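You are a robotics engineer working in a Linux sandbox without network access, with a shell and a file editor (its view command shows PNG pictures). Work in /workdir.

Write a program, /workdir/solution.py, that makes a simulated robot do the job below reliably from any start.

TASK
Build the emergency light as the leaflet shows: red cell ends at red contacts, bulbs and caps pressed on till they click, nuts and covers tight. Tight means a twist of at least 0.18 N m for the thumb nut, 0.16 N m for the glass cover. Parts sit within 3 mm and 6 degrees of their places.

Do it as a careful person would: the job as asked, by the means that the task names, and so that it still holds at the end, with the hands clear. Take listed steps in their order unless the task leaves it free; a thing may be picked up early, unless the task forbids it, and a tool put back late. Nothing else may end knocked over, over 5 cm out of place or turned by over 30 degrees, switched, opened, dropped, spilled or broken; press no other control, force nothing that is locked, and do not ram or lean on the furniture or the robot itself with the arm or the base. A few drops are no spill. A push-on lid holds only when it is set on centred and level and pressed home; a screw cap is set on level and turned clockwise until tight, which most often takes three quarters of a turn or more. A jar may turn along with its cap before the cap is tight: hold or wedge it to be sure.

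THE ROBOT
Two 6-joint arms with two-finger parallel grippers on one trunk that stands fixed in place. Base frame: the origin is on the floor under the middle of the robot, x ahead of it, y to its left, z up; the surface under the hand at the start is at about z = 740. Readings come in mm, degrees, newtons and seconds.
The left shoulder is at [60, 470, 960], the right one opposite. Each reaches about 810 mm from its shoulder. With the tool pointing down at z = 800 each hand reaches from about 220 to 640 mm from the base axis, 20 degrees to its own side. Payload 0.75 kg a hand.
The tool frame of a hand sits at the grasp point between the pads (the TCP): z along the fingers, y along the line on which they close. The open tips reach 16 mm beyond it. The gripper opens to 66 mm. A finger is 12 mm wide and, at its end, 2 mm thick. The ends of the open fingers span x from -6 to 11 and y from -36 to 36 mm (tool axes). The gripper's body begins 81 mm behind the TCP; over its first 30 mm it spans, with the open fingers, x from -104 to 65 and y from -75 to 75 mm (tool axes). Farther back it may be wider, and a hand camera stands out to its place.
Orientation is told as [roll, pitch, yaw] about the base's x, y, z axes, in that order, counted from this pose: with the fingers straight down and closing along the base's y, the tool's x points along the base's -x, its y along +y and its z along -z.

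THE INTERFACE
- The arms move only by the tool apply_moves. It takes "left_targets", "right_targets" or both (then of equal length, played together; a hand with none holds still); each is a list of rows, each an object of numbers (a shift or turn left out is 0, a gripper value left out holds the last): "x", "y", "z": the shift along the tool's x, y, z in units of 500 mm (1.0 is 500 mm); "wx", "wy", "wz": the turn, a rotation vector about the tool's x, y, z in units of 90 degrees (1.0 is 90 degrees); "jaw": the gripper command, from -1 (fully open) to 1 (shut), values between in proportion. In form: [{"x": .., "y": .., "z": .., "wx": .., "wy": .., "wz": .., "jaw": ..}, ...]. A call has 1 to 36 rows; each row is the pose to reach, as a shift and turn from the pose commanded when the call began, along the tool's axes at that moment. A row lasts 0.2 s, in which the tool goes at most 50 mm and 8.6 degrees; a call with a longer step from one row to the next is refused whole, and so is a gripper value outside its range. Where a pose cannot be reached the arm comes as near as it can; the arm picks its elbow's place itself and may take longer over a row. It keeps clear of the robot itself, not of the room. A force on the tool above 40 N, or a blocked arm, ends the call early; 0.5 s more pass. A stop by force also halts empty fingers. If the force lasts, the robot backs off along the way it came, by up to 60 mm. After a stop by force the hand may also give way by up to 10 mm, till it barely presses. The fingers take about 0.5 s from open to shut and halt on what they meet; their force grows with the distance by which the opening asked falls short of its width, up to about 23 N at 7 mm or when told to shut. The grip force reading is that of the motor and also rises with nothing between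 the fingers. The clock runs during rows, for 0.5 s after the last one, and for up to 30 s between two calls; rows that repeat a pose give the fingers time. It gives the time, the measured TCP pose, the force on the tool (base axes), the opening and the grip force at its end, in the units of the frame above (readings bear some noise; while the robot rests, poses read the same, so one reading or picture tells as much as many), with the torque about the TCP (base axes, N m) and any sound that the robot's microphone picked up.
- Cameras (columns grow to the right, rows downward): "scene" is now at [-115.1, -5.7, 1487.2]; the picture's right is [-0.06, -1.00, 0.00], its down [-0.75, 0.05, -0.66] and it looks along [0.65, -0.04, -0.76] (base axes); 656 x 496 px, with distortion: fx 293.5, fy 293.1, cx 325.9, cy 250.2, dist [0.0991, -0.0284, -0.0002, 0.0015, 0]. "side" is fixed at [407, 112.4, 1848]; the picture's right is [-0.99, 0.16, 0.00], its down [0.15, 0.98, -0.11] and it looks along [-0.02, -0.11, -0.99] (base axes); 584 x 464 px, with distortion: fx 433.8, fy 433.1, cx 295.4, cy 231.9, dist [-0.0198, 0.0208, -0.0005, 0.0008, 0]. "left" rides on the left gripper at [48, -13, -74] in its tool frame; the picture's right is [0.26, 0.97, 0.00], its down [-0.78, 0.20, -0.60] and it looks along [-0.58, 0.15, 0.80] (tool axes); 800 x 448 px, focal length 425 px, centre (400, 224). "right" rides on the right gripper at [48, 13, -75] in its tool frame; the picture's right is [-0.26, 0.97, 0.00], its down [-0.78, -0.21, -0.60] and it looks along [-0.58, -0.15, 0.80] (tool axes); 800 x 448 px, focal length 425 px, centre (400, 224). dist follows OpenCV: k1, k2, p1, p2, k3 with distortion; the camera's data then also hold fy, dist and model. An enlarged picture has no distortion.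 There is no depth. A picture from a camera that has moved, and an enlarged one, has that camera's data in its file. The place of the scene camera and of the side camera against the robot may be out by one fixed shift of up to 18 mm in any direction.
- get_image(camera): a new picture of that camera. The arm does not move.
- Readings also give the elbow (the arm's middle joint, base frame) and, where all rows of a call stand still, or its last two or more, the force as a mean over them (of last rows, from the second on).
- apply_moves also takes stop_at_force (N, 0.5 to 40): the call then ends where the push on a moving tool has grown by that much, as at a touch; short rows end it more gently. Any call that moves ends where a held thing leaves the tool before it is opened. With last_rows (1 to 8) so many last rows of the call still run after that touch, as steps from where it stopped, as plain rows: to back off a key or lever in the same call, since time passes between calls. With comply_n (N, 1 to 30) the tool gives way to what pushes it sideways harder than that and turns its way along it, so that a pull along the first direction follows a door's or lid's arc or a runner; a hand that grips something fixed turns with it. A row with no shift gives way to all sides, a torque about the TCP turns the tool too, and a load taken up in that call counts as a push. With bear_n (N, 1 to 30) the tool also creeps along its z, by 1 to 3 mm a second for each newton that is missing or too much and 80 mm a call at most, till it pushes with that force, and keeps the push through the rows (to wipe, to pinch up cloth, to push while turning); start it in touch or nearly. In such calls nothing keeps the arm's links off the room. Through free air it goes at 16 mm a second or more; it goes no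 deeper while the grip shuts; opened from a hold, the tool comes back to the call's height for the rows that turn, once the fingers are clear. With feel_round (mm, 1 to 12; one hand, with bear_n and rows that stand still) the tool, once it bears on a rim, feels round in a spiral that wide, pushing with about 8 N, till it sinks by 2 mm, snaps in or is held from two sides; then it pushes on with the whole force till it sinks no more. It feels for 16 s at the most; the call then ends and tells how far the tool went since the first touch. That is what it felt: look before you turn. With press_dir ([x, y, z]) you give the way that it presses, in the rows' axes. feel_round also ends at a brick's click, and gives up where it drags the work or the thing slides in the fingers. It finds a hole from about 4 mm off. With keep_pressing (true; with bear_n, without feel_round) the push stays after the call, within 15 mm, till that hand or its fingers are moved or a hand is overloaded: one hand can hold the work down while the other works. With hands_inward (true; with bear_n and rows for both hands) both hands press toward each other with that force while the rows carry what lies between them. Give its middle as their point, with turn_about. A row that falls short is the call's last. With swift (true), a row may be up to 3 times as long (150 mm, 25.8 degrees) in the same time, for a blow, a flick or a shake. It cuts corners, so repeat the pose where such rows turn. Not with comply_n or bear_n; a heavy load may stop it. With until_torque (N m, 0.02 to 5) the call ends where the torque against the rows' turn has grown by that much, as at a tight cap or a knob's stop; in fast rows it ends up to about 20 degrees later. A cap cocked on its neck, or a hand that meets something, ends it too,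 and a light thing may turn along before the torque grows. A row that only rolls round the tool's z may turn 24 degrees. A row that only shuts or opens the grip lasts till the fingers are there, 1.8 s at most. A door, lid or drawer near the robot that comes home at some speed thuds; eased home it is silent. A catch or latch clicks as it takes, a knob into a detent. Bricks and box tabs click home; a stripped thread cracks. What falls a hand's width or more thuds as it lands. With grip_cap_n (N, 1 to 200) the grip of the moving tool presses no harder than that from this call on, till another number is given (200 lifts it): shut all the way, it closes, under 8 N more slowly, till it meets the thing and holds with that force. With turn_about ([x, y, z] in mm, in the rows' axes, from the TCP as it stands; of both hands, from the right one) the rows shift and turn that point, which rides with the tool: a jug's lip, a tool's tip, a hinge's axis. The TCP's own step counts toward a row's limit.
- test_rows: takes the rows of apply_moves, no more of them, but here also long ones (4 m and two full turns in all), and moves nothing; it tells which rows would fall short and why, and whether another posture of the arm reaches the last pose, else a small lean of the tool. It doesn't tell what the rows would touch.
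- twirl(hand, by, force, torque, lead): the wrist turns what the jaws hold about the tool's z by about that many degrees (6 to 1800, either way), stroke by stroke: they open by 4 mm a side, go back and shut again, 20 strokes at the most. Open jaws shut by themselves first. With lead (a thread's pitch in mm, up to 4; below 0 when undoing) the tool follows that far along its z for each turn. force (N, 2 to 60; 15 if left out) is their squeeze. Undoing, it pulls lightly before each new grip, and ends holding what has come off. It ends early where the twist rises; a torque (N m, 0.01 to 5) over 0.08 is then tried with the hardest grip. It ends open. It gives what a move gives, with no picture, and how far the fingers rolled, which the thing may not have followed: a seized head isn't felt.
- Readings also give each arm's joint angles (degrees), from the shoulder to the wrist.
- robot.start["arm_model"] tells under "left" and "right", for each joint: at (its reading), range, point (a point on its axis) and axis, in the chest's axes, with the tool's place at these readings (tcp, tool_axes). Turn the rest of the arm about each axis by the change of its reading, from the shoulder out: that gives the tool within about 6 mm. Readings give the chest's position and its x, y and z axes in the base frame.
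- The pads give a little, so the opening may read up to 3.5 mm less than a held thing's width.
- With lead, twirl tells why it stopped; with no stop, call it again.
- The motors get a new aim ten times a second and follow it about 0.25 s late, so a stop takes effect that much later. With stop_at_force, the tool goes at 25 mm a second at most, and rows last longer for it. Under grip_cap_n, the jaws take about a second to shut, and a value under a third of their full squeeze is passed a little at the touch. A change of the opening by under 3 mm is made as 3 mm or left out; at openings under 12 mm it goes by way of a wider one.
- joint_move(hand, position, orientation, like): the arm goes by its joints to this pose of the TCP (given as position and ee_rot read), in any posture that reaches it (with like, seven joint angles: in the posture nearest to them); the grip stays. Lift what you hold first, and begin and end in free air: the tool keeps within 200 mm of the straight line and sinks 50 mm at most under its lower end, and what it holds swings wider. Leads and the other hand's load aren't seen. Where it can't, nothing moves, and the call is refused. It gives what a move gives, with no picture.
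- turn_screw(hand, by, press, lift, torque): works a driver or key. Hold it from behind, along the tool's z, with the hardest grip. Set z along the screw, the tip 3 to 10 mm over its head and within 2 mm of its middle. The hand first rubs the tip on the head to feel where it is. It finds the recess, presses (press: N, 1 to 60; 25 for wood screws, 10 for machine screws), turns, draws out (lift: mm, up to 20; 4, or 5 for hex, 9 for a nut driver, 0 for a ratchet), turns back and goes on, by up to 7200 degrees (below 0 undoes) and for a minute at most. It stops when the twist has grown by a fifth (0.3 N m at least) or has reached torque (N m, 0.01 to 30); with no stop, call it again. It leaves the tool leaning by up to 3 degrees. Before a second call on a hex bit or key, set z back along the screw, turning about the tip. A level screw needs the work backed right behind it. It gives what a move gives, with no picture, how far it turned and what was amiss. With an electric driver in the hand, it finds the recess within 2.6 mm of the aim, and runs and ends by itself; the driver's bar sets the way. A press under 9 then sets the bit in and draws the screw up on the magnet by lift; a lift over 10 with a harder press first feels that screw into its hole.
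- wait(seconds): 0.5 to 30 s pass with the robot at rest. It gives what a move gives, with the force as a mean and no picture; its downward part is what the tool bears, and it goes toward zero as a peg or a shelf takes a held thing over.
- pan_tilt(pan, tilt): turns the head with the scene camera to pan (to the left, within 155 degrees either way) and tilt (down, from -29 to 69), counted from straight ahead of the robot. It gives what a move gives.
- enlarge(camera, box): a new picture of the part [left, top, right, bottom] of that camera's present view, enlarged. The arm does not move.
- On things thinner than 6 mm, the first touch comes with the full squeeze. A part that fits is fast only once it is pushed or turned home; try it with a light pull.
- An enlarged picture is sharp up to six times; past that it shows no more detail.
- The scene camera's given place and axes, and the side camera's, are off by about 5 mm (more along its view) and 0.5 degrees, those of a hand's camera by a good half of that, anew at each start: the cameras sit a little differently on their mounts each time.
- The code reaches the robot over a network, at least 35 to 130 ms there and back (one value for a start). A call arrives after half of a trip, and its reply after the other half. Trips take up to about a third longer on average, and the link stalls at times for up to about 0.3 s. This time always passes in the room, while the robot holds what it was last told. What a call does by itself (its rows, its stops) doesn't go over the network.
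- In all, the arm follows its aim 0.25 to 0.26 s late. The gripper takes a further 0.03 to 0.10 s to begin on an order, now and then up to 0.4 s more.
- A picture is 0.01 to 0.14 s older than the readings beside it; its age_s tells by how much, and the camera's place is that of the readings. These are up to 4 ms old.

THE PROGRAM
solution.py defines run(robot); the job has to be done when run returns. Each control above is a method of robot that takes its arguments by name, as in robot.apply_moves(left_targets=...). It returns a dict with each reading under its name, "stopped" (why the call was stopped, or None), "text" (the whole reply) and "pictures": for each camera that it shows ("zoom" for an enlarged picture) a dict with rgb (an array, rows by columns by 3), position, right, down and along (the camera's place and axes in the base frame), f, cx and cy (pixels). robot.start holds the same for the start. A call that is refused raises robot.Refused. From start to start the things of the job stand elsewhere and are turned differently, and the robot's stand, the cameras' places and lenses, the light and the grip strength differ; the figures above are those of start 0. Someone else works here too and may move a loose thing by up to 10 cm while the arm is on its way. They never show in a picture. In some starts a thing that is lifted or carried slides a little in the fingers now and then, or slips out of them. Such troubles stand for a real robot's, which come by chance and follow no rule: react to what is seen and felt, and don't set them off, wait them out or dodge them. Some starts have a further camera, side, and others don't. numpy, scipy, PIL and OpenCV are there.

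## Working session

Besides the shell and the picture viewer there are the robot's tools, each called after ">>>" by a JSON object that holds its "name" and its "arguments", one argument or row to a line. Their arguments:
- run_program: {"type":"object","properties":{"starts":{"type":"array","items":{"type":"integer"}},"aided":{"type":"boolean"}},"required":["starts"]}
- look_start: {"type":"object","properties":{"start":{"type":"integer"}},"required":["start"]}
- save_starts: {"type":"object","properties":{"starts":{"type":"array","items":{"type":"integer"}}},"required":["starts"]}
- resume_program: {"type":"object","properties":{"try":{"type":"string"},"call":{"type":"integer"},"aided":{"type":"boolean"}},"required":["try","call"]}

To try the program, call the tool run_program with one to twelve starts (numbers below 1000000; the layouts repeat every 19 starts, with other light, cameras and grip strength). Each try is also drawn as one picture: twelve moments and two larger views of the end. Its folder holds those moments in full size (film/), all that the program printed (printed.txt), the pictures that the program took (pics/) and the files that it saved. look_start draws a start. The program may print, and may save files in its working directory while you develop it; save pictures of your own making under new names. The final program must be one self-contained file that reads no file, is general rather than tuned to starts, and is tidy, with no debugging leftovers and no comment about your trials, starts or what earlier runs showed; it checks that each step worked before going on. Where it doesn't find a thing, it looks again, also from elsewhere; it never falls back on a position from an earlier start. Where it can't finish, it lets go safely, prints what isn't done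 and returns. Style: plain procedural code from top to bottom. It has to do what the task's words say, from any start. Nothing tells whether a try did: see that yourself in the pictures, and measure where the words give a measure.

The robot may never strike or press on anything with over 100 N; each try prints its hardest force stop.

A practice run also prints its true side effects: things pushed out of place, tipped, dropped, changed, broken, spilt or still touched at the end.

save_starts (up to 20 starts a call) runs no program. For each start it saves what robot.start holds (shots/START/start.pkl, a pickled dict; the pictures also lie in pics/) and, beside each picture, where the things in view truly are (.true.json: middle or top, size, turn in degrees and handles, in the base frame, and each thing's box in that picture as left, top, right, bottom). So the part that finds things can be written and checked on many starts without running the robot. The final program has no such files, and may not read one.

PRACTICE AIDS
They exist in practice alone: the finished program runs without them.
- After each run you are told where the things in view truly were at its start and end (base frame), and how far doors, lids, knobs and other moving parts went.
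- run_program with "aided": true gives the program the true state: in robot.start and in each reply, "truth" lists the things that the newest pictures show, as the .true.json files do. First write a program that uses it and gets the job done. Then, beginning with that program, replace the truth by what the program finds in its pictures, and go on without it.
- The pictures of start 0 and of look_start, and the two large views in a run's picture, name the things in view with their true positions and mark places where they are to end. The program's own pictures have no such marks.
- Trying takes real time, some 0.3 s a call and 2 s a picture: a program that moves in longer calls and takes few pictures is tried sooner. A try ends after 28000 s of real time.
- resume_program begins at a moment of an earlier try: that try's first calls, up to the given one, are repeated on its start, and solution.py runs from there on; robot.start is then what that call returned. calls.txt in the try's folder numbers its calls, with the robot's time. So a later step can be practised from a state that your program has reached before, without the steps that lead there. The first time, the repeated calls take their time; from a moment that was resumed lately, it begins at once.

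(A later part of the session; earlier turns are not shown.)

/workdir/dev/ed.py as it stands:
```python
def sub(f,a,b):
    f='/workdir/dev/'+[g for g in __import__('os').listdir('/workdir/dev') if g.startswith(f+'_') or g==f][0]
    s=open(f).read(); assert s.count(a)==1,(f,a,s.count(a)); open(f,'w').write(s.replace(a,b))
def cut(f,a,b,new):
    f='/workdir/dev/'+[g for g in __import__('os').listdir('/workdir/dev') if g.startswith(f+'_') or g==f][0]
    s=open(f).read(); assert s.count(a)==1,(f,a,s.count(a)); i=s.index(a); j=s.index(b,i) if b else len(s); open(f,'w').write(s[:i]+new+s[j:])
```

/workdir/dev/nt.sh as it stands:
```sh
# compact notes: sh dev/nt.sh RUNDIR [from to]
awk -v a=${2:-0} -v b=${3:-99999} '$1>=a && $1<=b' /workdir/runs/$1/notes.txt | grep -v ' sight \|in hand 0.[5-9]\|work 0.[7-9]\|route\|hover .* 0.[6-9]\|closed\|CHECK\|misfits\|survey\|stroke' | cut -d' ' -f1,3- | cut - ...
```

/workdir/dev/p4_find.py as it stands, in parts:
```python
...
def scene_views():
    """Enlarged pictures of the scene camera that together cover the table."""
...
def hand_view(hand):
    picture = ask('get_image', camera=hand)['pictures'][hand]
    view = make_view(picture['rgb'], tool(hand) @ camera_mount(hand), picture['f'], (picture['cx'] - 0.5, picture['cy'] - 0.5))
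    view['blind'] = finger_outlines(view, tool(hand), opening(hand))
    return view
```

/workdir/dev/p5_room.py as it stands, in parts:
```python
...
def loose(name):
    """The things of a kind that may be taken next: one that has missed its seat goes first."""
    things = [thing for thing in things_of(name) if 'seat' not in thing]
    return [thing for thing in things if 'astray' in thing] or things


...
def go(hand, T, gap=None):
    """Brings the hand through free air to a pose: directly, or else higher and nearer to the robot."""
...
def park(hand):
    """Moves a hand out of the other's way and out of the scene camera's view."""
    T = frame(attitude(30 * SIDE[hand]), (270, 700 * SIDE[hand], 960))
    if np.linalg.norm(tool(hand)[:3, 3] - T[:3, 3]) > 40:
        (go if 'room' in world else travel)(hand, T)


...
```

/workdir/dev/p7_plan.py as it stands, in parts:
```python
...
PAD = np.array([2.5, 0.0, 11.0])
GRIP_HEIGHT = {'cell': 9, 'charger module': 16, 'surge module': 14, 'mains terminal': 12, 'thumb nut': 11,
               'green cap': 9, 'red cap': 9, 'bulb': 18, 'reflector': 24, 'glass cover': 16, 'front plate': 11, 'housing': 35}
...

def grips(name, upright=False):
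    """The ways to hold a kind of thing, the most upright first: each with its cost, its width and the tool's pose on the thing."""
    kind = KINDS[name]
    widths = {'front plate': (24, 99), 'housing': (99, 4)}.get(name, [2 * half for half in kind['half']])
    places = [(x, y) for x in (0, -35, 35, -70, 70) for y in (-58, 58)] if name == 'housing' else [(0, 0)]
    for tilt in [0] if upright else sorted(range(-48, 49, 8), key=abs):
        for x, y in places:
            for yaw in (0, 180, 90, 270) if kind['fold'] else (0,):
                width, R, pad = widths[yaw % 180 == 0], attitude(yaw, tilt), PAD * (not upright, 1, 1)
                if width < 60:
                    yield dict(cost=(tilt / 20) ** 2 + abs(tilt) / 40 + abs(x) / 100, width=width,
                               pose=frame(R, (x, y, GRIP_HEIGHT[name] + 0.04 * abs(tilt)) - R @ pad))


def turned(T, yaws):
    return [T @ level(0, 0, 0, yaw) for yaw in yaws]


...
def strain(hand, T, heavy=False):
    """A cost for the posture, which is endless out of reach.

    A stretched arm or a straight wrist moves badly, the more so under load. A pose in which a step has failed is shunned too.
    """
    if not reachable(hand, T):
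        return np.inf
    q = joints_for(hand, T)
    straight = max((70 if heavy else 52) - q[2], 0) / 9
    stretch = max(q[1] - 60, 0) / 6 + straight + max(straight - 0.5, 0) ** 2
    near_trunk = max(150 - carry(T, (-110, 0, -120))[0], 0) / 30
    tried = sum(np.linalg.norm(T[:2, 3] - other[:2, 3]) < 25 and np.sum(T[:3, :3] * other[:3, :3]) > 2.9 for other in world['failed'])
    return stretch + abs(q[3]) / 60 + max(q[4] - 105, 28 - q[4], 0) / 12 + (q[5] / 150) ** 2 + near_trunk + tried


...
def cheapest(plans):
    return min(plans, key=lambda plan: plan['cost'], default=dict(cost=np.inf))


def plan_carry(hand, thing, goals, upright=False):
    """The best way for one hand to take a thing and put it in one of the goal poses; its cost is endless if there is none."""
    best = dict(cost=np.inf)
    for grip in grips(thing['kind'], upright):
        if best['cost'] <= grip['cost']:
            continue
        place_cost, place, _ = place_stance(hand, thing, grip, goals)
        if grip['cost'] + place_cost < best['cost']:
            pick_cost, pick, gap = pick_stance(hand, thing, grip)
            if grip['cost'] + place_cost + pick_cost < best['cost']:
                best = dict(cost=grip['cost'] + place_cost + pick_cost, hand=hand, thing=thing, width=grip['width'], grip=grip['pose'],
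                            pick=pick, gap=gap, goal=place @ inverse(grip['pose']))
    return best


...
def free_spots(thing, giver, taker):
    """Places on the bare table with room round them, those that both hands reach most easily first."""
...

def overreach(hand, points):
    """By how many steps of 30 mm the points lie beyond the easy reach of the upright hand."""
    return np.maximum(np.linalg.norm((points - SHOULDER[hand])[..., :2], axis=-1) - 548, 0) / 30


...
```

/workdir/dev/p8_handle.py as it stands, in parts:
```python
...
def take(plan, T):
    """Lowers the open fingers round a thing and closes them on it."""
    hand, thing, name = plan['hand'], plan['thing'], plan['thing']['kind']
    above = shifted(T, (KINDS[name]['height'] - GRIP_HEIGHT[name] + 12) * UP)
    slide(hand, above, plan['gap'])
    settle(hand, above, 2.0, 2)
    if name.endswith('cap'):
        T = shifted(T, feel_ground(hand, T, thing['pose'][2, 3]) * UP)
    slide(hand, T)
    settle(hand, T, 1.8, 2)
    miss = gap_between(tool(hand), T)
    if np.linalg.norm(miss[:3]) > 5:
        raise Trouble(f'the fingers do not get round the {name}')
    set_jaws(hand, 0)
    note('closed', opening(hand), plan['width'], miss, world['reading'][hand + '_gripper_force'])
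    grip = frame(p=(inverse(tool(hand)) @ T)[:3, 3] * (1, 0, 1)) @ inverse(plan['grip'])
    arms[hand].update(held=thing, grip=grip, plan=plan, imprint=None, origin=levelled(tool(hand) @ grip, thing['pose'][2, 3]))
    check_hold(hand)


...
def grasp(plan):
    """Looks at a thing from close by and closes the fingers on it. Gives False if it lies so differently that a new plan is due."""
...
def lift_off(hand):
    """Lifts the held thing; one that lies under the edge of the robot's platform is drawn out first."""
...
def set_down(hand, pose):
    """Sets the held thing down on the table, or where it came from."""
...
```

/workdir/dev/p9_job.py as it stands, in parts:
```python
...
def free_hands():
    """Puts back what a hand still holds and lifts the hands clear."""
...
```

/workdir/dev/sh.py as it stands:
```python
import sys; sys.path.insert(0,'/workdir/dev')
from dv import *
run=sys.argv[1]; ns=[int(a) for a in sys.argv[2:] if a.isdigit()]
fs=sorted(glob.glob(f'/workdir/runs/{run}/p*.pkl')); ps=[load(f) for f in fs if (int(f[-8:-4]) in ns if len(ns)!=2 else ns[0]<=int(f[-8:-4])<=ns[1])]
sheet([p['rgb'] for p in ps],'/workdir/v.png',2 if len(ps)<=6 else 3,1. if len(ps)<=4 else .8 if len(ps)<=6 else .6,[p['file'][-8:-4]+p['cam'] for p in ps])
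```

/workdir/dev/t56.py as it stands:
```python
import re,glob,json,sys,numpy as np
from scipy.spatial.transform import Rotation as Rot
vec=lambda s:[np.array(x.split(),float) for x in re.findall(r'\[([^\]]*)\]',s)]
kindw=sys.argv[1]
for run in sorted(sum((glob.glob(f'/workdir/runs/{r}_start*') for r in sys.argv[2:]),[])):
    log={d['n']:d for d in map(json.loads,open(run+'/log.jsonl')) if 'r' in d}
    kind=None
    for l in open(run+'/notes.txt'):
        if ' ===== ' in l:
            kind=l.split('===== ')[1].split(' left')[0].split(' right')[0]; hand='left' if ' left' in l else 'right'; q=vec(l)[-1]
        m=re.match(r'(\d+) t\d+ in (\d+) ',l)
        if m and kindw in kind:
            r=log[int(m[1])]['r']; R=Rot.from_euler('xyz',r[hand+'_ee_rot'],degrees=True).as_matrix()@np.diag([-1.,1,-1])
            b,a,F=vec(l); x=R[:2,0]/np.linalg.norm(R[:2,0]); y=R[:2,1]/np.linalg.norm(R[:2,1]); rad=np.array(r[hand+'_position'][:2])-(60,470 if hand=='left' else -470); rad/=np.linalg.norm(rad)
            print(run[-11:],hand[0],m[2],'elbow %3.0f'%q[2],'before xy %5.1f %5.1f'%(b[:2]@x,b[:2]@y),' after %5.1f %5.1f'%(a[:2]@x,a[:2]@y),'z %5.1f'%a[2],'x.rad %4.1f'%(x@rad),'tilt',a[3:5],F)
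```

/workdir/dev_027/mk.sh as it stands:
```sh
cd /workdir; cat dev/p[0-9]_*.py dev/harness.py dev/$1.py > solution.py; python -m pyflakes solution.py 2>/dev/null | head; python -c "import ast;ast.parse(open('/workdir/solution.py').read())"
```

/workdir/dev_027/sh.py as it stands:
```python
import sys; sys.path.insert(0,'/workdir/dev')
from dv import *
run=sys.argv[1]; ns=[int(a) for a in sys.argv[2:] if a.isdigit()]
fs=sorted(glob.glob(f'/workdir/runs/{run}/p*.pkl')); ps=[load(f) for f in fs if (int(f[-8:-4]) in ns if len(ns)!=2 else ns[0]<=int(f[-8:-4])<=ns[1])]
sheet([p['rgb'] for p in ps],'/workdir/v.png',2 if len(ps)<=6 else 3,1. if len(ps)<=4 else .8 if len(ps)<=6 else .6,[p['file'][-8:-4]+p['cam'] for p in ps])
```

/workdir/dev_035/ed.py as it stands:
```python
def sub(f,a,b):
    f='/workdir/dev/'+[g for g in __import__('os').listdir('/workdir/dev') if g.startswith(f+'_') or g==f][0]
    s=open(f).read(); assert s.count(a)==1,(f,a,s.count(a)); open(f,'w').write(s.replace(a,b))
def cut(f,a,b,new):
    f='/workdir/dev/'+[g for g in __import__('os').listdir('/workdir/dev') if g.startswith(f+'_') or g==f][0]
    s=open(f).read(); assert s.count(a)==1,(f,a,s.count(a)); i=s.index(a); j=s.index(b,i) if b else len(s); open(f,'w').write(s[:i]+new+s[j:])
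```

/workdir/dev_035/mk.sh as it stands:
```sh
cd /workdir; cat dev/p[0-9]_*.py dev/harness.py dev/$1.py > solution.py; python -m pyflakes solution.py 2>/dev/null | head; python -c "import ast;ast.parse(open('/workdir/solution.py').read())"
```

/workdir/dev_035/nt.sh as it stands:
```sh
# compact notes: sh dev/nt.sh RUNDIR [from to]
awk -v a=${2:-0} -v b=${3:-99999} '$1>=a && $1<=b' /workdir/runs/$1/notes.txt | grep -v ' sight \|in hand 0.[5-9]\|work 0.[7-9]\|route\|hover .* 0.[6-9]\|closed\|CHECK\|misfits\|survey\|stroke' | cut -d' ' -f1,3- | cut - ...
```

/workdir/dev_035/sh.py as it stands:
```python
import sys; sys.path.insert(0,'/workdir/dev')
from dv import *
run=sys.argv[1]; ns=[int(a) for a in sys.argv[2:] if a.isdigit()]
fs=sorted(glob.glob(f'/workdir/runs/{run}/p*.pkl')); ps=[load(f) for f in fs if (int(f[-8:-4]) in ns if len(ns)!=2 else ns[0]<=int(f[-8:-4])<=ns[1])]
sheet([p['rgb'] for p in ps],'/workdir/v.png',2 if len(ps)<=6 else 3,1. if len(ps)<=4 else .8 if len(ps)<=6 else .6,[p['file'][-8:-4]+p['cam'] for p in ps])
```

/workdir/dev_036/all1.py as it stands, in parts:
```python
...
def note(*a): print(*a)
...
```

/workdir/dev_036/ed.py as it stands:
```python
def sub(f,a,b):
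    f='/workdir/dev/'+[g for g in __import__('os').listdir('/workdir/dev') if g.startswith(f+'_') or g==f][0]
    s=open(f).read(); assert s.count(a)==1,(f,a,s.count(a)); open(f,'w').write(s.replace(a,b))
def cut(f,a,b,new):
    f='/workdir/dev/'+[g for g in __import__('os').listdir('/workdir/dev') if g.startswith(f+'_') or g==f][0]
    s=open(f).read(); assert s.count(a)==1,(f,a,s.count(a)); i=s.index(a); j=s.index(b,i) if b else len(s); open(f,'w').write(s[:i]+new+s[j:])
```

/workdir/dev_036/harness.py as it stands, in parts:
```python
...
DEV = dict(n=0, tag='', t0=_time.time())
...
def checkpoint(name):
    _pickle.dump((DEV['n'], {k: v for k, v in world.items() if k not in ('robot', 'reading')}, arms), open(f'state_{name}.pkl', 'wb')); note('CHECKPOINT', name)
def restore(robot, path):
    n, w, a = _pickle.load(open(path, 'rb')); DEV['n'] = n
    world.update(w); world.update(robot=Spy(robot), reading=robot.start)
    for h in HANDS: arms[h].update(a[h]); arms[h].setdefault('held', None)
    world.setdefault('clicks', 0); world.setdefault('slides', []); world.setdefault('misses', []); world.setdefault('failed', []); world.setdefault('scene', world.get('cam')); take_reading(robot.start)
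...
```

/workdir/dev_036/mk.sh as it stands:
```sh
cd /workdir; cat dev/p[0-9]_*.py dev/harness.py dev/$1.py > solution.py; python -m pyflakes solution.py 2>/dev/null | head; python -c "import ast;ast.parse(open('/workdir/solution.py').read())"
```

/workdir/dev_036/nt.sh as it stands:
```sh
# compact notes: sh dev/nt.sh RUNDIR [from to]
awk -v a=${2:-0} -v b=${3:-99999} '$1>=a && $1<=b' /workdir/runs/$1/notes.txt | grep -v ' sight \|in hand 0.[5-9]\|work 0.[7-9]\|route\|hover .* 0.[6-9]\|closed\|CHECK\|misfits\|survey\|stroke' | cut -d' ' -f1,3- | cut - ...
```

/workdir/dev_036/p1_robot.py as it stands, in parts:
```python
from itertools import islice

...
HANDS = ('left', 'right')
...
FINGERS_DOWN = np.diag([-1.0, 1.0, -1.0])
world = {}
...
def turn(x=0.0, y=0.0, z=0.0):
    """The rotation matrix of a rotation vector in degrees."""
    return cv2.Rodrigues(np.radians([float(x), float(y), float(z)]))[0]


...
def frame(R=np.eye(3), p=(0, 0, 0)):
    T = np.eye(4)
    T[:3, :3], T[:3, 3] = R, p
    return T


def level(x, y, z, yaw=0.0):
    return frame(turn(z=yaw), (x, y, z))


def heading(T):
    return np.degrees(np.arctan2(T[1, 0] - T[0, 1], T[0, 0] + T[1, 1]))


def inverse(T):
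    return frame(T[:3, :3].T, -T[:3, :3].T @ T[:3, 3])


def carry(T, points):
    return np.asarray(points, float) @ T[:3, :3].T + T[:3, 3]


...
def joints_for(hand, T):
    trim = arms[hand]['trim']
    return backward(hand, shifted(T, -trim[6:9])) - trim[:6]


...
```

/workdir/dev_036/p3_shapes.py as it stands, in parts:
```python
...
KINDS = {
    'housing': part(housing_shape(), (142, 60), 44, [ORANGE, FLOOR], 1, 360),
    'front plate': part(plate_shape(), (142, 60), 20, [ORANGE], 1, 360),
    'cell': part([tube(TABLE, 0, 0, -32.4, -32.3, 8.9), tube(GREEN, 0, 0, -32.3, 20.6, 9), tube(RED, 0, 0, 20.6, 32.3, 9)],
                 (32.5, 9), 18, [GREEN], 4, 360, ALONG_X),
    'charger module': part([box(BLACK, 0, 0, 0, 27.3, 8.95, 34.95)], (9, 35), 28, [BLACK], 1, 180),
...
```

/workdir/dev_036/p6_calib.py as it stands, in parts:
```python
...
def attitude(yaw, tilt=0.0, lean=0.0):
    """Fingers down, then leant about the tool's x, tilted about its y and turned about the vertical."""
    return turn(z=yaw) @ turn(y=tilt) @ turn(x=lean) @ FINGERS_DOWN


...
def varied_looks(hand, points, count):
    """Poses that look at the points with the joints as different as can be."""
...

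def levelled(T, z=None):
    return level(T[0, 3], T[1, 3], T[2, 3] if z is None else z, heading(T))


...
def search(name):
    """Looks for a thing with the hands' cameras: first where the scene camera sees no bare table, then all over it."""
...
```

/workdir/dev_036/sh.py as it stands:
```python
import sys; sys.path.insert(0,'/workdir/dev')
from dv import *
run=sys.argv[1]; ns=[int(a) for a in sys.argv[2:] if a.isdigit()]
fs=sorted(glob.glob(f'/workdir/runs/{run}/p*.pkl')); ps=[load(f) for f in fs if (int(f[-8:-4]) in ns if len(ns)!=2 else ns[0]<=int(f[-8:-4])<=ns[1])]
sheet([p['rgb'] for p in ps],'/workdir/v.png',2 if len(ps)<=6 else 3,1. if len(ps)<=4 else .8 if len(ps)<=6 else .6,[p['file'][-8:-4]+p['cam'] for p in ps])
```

View /workdir/v.png

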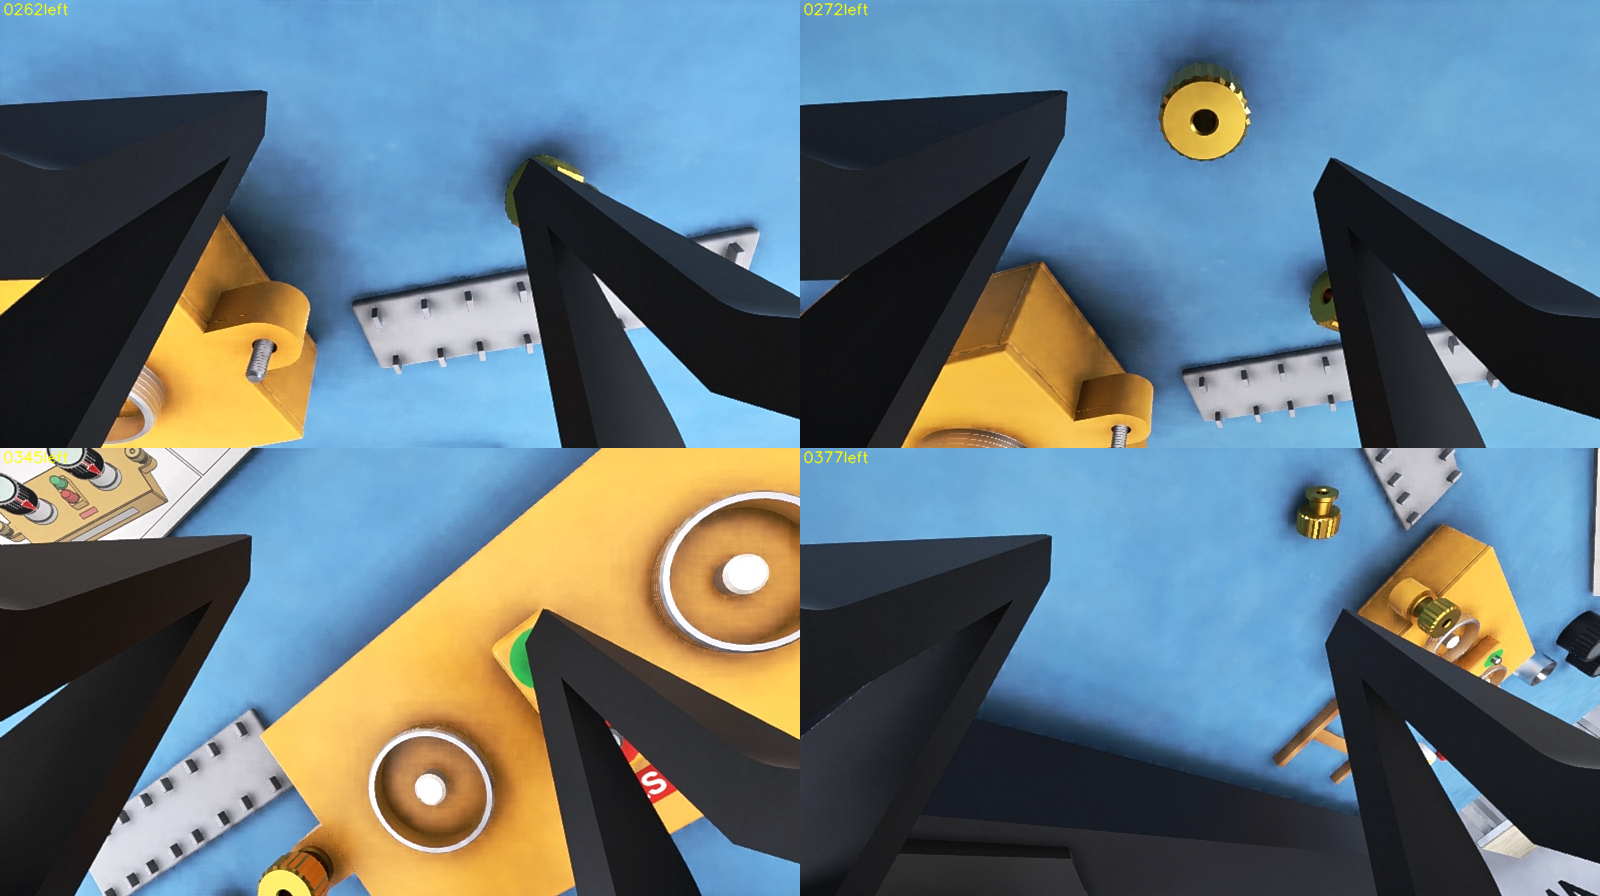

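```bash
cd /workdir; export OMP_NUM_THREADS=1; for k in cell surge mains charger green red bulb refl glass; do python dev/t56.py $k 036 037 038 | awk -v k=$k '{for(i=1;i<=NF;i++){if($i=="xy"){bx=$(i+1)} if($i=="after"){ax=$(i+1)} if($i=="z")z=$(i+1); if($i=="x.rad")r=$(i+1)}; g=(r<-0.6)?0:(r>0.6)?2:1; lim=(k=="glass")?7.2:(k=="green"||k=="red")?3.2:(k=="bulb")?3.7:2.2; if(z<lim){n[g]++;s[g]+=ax-bx;a[g]+=ax}else{m[g]++;f[g]+=ax-bx}} END{printf "%s",k; for(g=0;g<3;g++) printf " | g%d ok %d d %.2f a %.2f fail %d d %.2f",g,n[g],n[g]?s[g]/n[g]:0,n[g]?a[g]/n[g]:0,m[g],m[g]?f[g]/m[g]:0; print ""}'; done; grep -h "the right hand has no proper hold of the thumb" runs/03[5-8]_*/notes.txt -l; grep -l "the red cap does not go" runs/03[5-8]_*/notes.txt;  grep -l "no green cap" runs/03[5-8]_*/notes.txt; grep -l "no cell is" runs/03[5-8]_*/notes.txt
```

```text
cell | g0 ok 97 d -0.49 a -0.42 fail 3 d -2.03 | g1 ok 7 d -0.06 a -0.39 fail 1 d 2.00 | g2 ok 15 d 0.63 a 0.19 fail 1 d 3.50
surge | g0 ok 16 d -0.63 a -0.35 fail 9 d -2.24 | g1 ok 7 d -0.33 a -0.16 fail 38 d -0.52 | g2 ok 6 d 0.90 a 0.78 fail 1 d 2.70
mains | g0 ok 20 d -0.40 a -0.16 fail 5 d -1.28 | g1 ok 7 d 0.34 a -0.01 fail 4 d -0.47 | g2 ok 1 d 1.30 a 0.50 fail 0 d 0.00
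charger | g0 ok 21 d -0.57 a -0.28 fail 16 d -1.44 | g1 ok 6 d -0.07 a 0.27 fail 0 d 0.00 | g2 ok 2 d 0.25 a 0.00 fail 0 d 0.00
green | g0 ok 23 d -1.10 a -0.97 fail 0 d 0.00 | g1 ok 0 d 0.00 a 0.00 fail 0 d 0.00 | g2 ok 6 d 0.87 a 0.45 fail 0 d 0.00
red | g0 ok 42 d -0.49 a -0.40 fail 22 d -1.68 | g1 ok 0 d 0.00 a 0.00 fail 0 d 0.00 | g2 ok 2 d 0.80 a 0.55 fail 1 d 2.30
bulb | g0 ok 47 d -0.55 a -0.40 fail 15 d -2.66 | g1 ok 0 d 0.00 a 0.00 fail 0 d 0.00 | g2 ok 3 d 0.57 a 0.40 fail 1 d 2.10
refl | g0 ok 41 d -0.37 a -0.47 fail 0 d 0.00 | g1 ok 5 d 0.00 a -0.50 fail 0 d 0.00 | g2 ok 4 d -1.75 a -0.20 fail 0 d 0.00
glass | g0 ok 49 d 0.19 a 0.33 fail 6 d -2.28 | g1 ok 0 d 0.00 a 0.00 fail 0 d 0.00 | g2 ok 0 d 0.00 a 0.00 fail 0 d 0.00
runs/036_start41/notes.txt
runs/037_start50/notes.txt
runs/036_start45/notes.txt
runs/036_start38/notes.txt
```

```bash
cd /workdir; export OMP_NUM_THREADS=1; sh dev/nt.sh 036_start38 120 160 | head -20; echo; sh dev/nt.sh 036_start45 | grep -B12 -m1 "search" | cut -c1-140;  echo; sh dev/nt.sh 037_start55 790 860; python dev/sh.py 037_start55 846 847 849 851 853 855 857; ls runs/037_start55/p08[4-6]*; ls runs/036_start38/p01[4-6]*
```

```text
123 in 0 [2.0 -0.8 20.0 -0.2 -0.2 -0.2] [-0.6 0.9 -0.4 -0.1 0.1 0.2] [5.8 -4.7 7.7]
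127 seen cell 0.97 [-0.6 0.0 -1.2 -0.0 -0.0 0.1]
127 ===== cell left  14.53 16.00 [503.2 255.0] [444.0 28.6] [52.6 52.5 63.6 -13.5 53.8 49.5]
136 TROUBLE the left hand has no proper hold of the cell
139 TROUBLE something has slipped out of the left hand
144 ===== cell left  3.50 8.00 [493.8 244.0] [444.0 28.6] [50.9 56.2 55.2 -6.0 63.9 -136.8]
152 TROUBLE the left hand has no proper hold of the cell

61 tow [-13.0 15.8 -0.0] 2.52 [11.5 -13.9 -12.1] [0.5 0.4 0.4 -2.4] False
62 tow [-5.1 7.3 -0.0] 1.80 [11.5 -14.9 -12.0] [0.7 0.3 0.4 -2.4] False
62 towed [-0.8 -2.4 0.2 0.2 0.7 -2.5]
66 ===== cell left  2.18 0.00 [383.0 377.9] [392.0 200.5] [37.8 33.2 100.3 2.5 46.3 40.8]
82 in 0 [0.6 0.8 18.3 0.3 -0.1 -0.2] [0.1 0.7 -0.3 -0.1 -0.0 0.2] [-5.8 4.0 8.8]
86 seen cell 0.94 [0.8 1.0 -1.6 0.0 -0.0 0.2]
86 ===== cell left  2.35 0.00 [376.9 483.8] [393.8 168.2] [40.9 36.3 94.4 2.6 49.0 43.9]
102 in 0 [1.4 -0.4 19.4 -0.0 -0.3 0.4] [-1.2 0.5 -0.1 0.2 -0.1 -0.0] [-1.6 3.4 7.2]
106 seen cell 0.96 [-1.0 0.7 -0.9 -0.0 0.0 -0.1]
106 ===== cell left  3.71 0.00 [447.5 313.3] [390.7 233.9] [34.3 30.5 106.0 2.7 43.3 37.1]
123 in 0 [0.2 0.3 18.9 0.2 0.2 -0.1] [0.5 -0.2 0.0 -0.3 -0.2 -0.2] [-1.3 0.5 8.1]
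127 seen cell 0.96 [1.1 0.3 -1.7 0.0 -0.0 -0.1]
129 search [460.0 190.0 740.0] 18

798 TROUBLE something has slipped out of the left hand
808 ===== glass cover left  0.44 0.00 [319.7 7.7] [428.6 33.9] [49.7 53.9 49.0 -0.4 77.4 -2.1]
819 TROUBLE something has slipped out of the left hand
829 ===== glass cover left  0.53 0.00 [319.7 10.6] [428.6 33.9] [49.7 53.9 49.0 -0.4 77.4 -2.1]
840 TROUBLE something has slipped out of the left hand
852 search [460.0 190.0 740.0] 18
854 search [460.0 190.0 740.0] 18
856 search [460.0 0.0 740.0] 18
858 search [460.0 0.0 740.0] 18
860 search [460.0 380.0 740.0] 18
runs/037_start55/p0845.pkl
runs/037_start55/p0846.pkl
runs/037_start55/p0847.pkl
runs/037_start55/p0848.pkl
runs/037_start55/p0849.pkl
runs/037_start55/p0850.pkl
runs/037_start55/p0852.pkl
runs/037_start55/p0854.pkl
runs/037_start55/p0856.pkl
runs/037_start55/p0858.pkl
runs/037_start55/p0860.pkl
runs/037_start55/p0862.pkl
runs/037_start55/p0864.pkl
runs/037_start55/p0866.pkl
runs/037_start55/p0868.pkl
runs/036_start38/p0142.pkl
runs/036_start38/p0143.pkl
runs/036_start38/p0144.pkl
runs/036_start38/p0146.pkl
runs/036_start38/p0157.pkl
runs/036_start38/p0158.pkl
runs/036_start38/p0159.pkl
runs/036_start38/p0161.pkl
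runs/036_start38/p0163.pkl
runs/036_start38/p0165.pkl
runs/036_start38/p0167.pkl
```

```bash
cd /workdir; export OMP_NUM_THREADS=1; cp -r dev dev_038; python - <<'E'
import re,glob,numpy as np,collections
Q=collections.defaultdict(list)
for f in glob.glob('/workdir/runs/03[678]_*/notes.txt'):
    for l in open(f):
        m=re.search(r' hover (.*) (\d\.\d\d) \[',l)
        if m: Q[m[1]].append(float(m[2]))
for k,v in Q.items(): v=np.sort(v); print(k,len(v),v[:9],np.median(v))
E
python - <<'E'
exec(open('/workdir/dev/ed.py').read())
# grips for toppled things
cut('p7','def grips(','def turned(','''def grips(name, upright=False, lean=0):
    """The ways to hold a kind of thing, the most upright first: each with its cost, its width and the tool's pose on the thing.

    A thing that has to be tipped over is best held at a lean to its own axis.
    """
    kind = KINDS[name]
    widths = {'front plate': (24, 99), 'housing': (99, 4)}.get(name, [2 * half for half in kind['half']])
    places = {'housing': [(x, y) for x in (0, -35, 35, -70, 70) for y in (-58, 58)], 'cell': [(0, 0), (-9, 0), (9, 0)]}.get(name, [(0, 0)])
    for off in [0] if upright else sorted(range(-48, 49, 8), key=abs):
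        for tilt, (x, y), yaw in product(sorted({off + lean, off - lean}), places, (0, 180, 90, 270) if kind['fold'] else (0,)):
            width, R, pad = widths[yaw % 180 == 0], attitude(yaw, tilt), PAD * (not upright, 1, 1)
            z = GRIP_HEIGHT[name] + 0.04 * min(abs(tilt), 180 - abs(tilt))
            if width < 60:
                yield dict(cost=(off / 20) ** 2 + abs(off) / 40 + abs(x) / (100 if name == 'housing' else 7), width=width,
                           pose=frame(R, (x, y, z if abs(tilt) < 100 else kind['height'] - z) - R @ pad))


''')
sub('p1','from itertools import islice','from itertools import islice, product')
sub('p7',"""    for grip in grips(thing['kind'], upright):
        if best['cost'] <= grip['cost']:""","""    for grip in grips(thing['kind'], upright, 8 * round((slant(thing['pose']) + slant(goals[0])) / 16)):
        if best['cost'] <= grip['cost']:""")
sub('p1','''def inverse(T):''','''def slant(T):
    return np.degrees(np.arccos(np.clip(T[2, 2], -1, 1)))


def inverse(T):''')
sub('p6',"""def levelled(T, z=None):
    return level(T[0, 3], T[1, 3], T[2, 3] if z is None else z, heading(T))""",'''def levelled(T, z=None):
    """The pose made level, unless it clearly isn't."""
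    return level(T[0, 3], T[1, 3], T[2, 3] if z is None else z, heading(T)) if slant(T) < 9 else T''')
sub('p7',"return stretch + abs(q[3]) / 60","return stretch + 4 * abs(T[2, 1]) + abs(q[3]) / 60")
sub('p7','def overreach(','''def plan_righting(thing):
    """The best way to stand a toppled thing up on a free spot, or else to lay it on its side so that this can be done next."""
    kind = KINDS[thing['kind']]
    stands = [(hand, turned(frame(p=spot), range(0, 360, 15))) for hand in HANDS for spot in free_spots(thing, hand, hand)[:4]]
    best = cheapest(plan_carry(hand, thing, upright) for hand, upright in stands)
    for hand, upright in stands if best['cost'] > 12 and not kind['fold'] else []:
        for T in upright[::2]:
            lying = T @ frame(turn(y=90), (-kind['height'] / 2, 0, kind['half'][0]))
            plan = plan_carry(hand, thing, turned(lying, (0, 180)))
            if plan['cost'] + 8 < best['cost']:
                best = cheapest([best, dict(plan, cost=plan['cost'] + 8 + plan_carry(hand, dict(thing, pose=lying), upright)['cost'])])
    return dict(best, relay=True)


def overreach(''')
sub('p8',"if name.endswith('cap'):\n        T = shifted","if name.endswith('cap') and slant(thing['pose']) < 9:\n        T = shifted")
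E
cat > dev/e22.py <<'E'
def topple(name, steps, pics=True):
    thing = loose(name)[0]; kind = KINDS[name]
    for step in range(steps):
        best = dict(cost=np.inf)
        for hand in HANDS:
            for spot in free_spots(thing, hand, hand)[:3]:
                base = turned(frame(p=spot), range(0, 360, 30))
                rest = frame(turn(y=90), (-kind['height'] / 2, 0, kind['half'][0])) if step == 0 else frame(turn(y=180), (0, 0, kind['height']))
                best = cheapest([best, plan_carry(hand, thing, [g for T in base for g in turned(T @ rest, (0, 180))])])
        note('TOPPLE', name, step, best['cost'], best.get('hand'))
        if best['cost'] == np.inf: return
        best['relay'] = True; hand = best['hand']; thing['astray'] = True
        note('plan', slant(best['pick'] @ frame(FINGERS_DOWN)), slant(best['goal'] @ best['grip'] @ frame(FINGERS_DOWN)), joints_for(hand, best['pick']), joints_for(hand, best['goal'] @ best['grip']))
        if not grasp(best):
            note('replan'); return
        lift_off(hand); set_down(hand, best['goal'])
        note('POSE', thing['pose'][:3, 3], thing['pose'][:3, 2] * 10)
        for T in varied_looks(hand, [carry(thing['pose'], (0, 0, kind['height'] / 2))], 3):
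            go(hand, T, 66); hand_view(hand); note('VIEW', name, step)
        for t in DEV.get('truth') or []:
            if name in t['name']: note('TRUTH', t['name'], t['centre'], t['tilt'])
def run(robot):
    restore(robot, '/workdir/runs/037_start49/state_thumb.pkl'); DEV['tag'] = 'thumb nut'; checkpoint('thumb')
    for name in ('glass cover', 'thumb nut', 'bulb', 'reflector'):
        try: topple(name, 2)
        except Trouble as t: note('TROUBLE', t); free_hands()
    for hand in HANDS: park(hand)
    scene_views(); checkpoint('end')
E
grep CHECKPOINT runs/037_start49/notes.txt | tr '\n' ';'; sh dev/mk.sh e22
```

```text
cell 132 [0.62 0.73 0.73 0.8  0.81 0.83 0.83 0.85 0.85] 0.96
surge module 39 [0.   0.   0.18 0.7  0.75 0.77 0.79 0.8  0.81] 0.88
mains terminal 35 [0.11 0.76 0.79 0.83 0.88 0.88 0.89 0.89 0.9 ] 0.93
charger module 34 [0.   0.14 0.67 0.7  0.71 0.87 0.87 0.91 0.92] 0.935
front plate 29 [0.81 0.84 0.87 0.87 0.88 0.88 0.89 0.89 0.89] 0.9
thumb nut 86 [0.   0.   0.   0.73 0.73 0.74 0.76 0.76 0.76] 0.85
green cap 38 [0.46 0.83 0.83 0.85 0.85 0.86 0.87 0.87 0.88] 0.91
red cap 35 [0.88 0.88 0.89 0.89 0.91 0.91 0.93 0.93 0.93] 0.93
bulb 68 [0.09 0.77 0.8  0.81 0.81 0.81 0.81 0.81 0.81] 0.845
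reflector 71 [0.01 0.76 0.77 0.78 0.78 0.79 0.8  0.8  0.8 ] 0.84
glass cover 100 [0.02 0.81 0.81 0.82 0.83 0.83 0.84 0.85 0.85] 0.9
46 t120 CHECKPOINT cell;150 t288 CHECKPOINT surge;195 t365 CHECKPOINT mains;267 t526 CHECKPOINT charger;296 t590 CHECKPOINT front;321 t625 CHECKPOINT thumb;519 t982 CHECKPOINT green;558 t1032 CHECKPOINT red;578 t1056 CHECKPOINT bulb;645 t1155 CHECKPOINT reflector;720 t1256 CHECKPOINT glass;
```

```bash
cd /workdir; python - <<'E'
exec(open('/workdir/dev/ed.py').read())
sub('p7',"""    tried = sum(np.linalg.norm(T[:2, 3] - other[:2, 3]) < 25 and np.sum(T[:3, :3] * other[:3, :3]) > 2.9 for other in world['failed'])
""","""    apart = [(np.linalg.norm((carry(T, PAD) - carry(other, PAD))[:2]), np.sum(T[:3, :3] * other[:3, :3])) for other in world['failed']]
    tried = sum(1.5 * (distance < 5) + (distance < 25 and trace > 2.9) for distance, trace in apart)
""")
E
sh dev/mk.sh e22
```

```text
(no output)
```

>>> {"name": "resume_program", "arguments": {
  "try": "037_start49",
  "call": 321,
  "aided": true
}}

```text
start 49: the program ran to its end; ended at 832 s after 103 calls; force stops 0; side effects: none; picture: runs/039_start49/film.png
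truly, at the start (base frame, mm): emergency light housing middle [464.0, -49.0, 770.0], turned -90.0 degrees; battery cell middle [508.0, 414.0, 749.0], turned -96.0 degrees; battery cell middle [663.0, 239.0, 749.0], turned -125.0 degrees; battery cell middle [503.0, 197.0, 754.0], turned -10.0 degrees; battery cell middle [496.0, 156.0, 754.0], turned -10.0 degrees; charger module middle [610.0, 128.0, 754.0], turned -9.0 degrees; mains terminal middle [375.0, 163.0, 749.0], turned -147.0 degrees; surge module middle [405.0, 338.0, 752.0], turned -163.0 degrees; front plate middle [288.0, -35.0, 765.0], turned -83.0 degrees; spot reflector middle [616.0, -9.0, 757.0], turned -104.0 degrees; spot reflector middle [606.0, -380.0, 757.0], turned -85.0 degrees; thumb nut middle [320.0, 159.0, 752.0], turned 45.0 degrees; spot bulb middle [427.0, -229.0, 753.0], turned -154.0 degrees; glass cover middle [528.0, -319.0, 760.0], turned -11.0 degrees; thumb nut middle [266.0, 264.0, 752.0], turned -52.0 degrees; spot bulb middle [430.0, -319.0, 753.0], turned 68.0 degrees
truly, at the end (base frame, mm): emergency light housing middle [431.0, -4.0, 770.0], turned -91.0 degrees; battery cell middle [432.0, 49.0, 761.0], turned 179.0 degrees; battery cell middle [431.0, -17.0, 761.0], turned 179.0 degrees; battery cell middle [432.0, 82.0, 761.0], turned -1.0 degrees; battery cell middle [432.0, 17.0, 761.0], turned -1.0 degrees; charger module middle [430.0, -50.0, 766.0], turned 89.0 degrees; mains terminal middle [404.0, -86.0, 761.0], turned -91.0 degrees; surge module middle [458.0, -87.0, 764.0], turned 89.0 degrees; front plate middle [431.0, -5.0, 797.0], turned -91.0 degrees; spot reflector middle [311.0, -208.0, 761.0], turned 0.0 degrees; spot reflector middle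 [606.0, -380.0, 757.0], turned -85.0 degrees; thumb nut middle [338.0, 230.0, 753.0], turned -90.0 degrees; spot bulb middle [359.0, -250.0, 755.0], turned 120.0 degrees; glass cover middle [366.0, -418.0, 769.0], turned 90.0 degrees; thumb nut middle [266.0, 264.0, 752.0], turned -52.0 degrees; spot bulb middle [430.0, -319.0, 753.0], turned 68.0 degrees
```

```bash
cd /workdir; export OMP_NUM_THREADS=1; cut -c1-170 runs/039_start49/notes.txt; python dev/sh.py 039_start49 $(grep VIEW runs/039_start49/notes.txt | cut -d' ' -f1)
```

```text
321 t625 CHECKPOINT thumb
321 t625 TOPPLE glass cover 0 1.73 right
321 t625 plan 48.00 42.00 [35.7 56.3 70.3 -47.7 79.5 129.5] [7.3 43.1 93.3 2.0 86.3 4.7]
323 t631 hover glass cover 0.87 [2.1 2.0 1.4 -0.1 -0.1 0.1]
327 t636 closed 55.90 57.00 [-0.3 -0.7 2.2 0.0 -0.3 0.2] 32.80
329 t638 in hand 0.93 [0.3 0.8 -1.8 -0.1 0.5 0.1] 55.90 4 0.00 0
329 t638 route 3 24
335 t647 down [-1.6 -0.5 2.5 0.0 0.4 0.2]
338 t651 POSE [348.4 -420.5 771.0] [10.0 0.0 -0.1]
340 t652 VIEW glass cover 0
342 t657 VIEW glass cover 0
345 t666 VIEW glass cover 0
345 t666 TRUTH glass cover (366.00 -418.00 769.00) 90
345 t666 TOPPLE glass cover 1 inf None
345 t666 TOPPLE thumb nut 0 3.53 left
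345 t666 plan 48.00 42.00 [69.1 50.7 83.2 -40.0 82.5 146.3] [30.9 49.5 82.7 15.8 86.2 22.4]
348 t682 hover thumb nut 0.79 [-1.6 -2.8 1.6 0.0 0.0 -0.0]
352 t687 closed 24.20 25.60 [-1.5 0.1 0.4 0.2 -0.1 0.1] 33.30
354 t688 in hand 0.71 [-0.1 -0.2 0.2 0.0 0.7 -0.0] 24.20 28 0.00 0
354 t688 route 2 18.16
359 t697 down [-1.1 -0.4 2.2 0.1 0.4 -0.1]
362 t701 POSE [326.9 229.6 755.0] [10.0 -0.0 -0.1]
364 t703 VIEW thumb nut 0
366 t708 VIEW thumb nut 0
369 t717 VIEW thumb nut 0
369 t717 TRUTH thumb nut (338.00 230.00 753.00) 90
369 t717 TRUTH thumb nut (266.00 264.00 752.00) 0
369 t717 TOPPLE thumb nut 1 inf None
369 t717 TOPPLE bulb 0 1.74 right
369 t717 plan 48.00 42.00 [18.8 56.9 68.5 31.2 91.7 -142.3] [35.2 55.2 70.5 0.7 97.0 3.9]
372 t734 hover bulb 0.76 [2.7 -0.6 2.0 0.0 0.0 0.0]
377 t740 closed 28.30 30 [0.2 -0.5 0.4 0.1 0.0 0.2] 32.90
379 t742 in hand 0.97 [0.3 0.8 -0.6 -0.0 1.2 0.0] 28.30 4 0.00 0
379 t742 route 2 14.35
384 t750 down [0.3 0.1 1.9 -0.1 0.4 0.2]
387 t754 POSE [349.0 -256.4 756.9] [8.6 5.0 -0.1]
389 t755 VIEW bulb 0
391 t760 VIEW bulb 0
394 t770 VIEW bulb 0
394 t770 TRUTH spot bulb (359.00 -250.00 755.00) 90
394 t770 TRUTH spot bulb (430.00 -319.00 753.00) 0
394 t770 TOPPLE bulb 1 inf None
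394 t770 TOPPLE reflector 0 2.53 right
394 t770 plan 48.02 42.00 [38.8 64.6 50.8 14.4 18.3 -20.5] [59.3 48.1 84.3 -22.8 86.2 -22.6]
396 t780 hover reflector 0.76 [0.7 3.0 1.1 -0.1 -0.0 -0.0]
399 t784 closed 39.80 41.00 [0.1 -0.7 -1.1 -0.2 0.0 -0.3] 33.20
401 t786 in hand 0.63 [-1.2 0.4 0.2 0.2 -0.2 -0.2] 39.80 60 0.00 0
401 t786 route 3 24
405 t796 in hand 0.64 [-0.3 -0.1 0.4 0.1 0.1 -0.1] 39.80 52 0.00 0
407 t801 down [0.6 0.4 -1.1 0.3 -0.3 -0.1]
410 t805 POSE [310.6 -226.6 759.4] [0.0 10.0 0.1]
412 t808 VIEW reflector 0
414 t812 VIEW reflector 0
416 t815 VIEW reflector 0
416 t815 TRUTH spot reflector (311.00 -208.00 761.00) 90
416 t815 TRUTH spot reflector (606.00 -380.00 757.00) 0
416 t815 TOPPLE reflector 1 5.19 right
416 t815 plan 30.30 60.00 [30.6 22.6 133.9 72.6 27.1 50.6] [60.9 54.3 81.6 -28.3 100.3 159.4]
416 t815 route 2 22.60
419 t826 hover reflector 0.33 [6.7 0.0 0.0 -0.0 0.0 -1.3]
419 t826 TROUBLE the reflector is not where it was
424 t832 CHECKPOINT end
```

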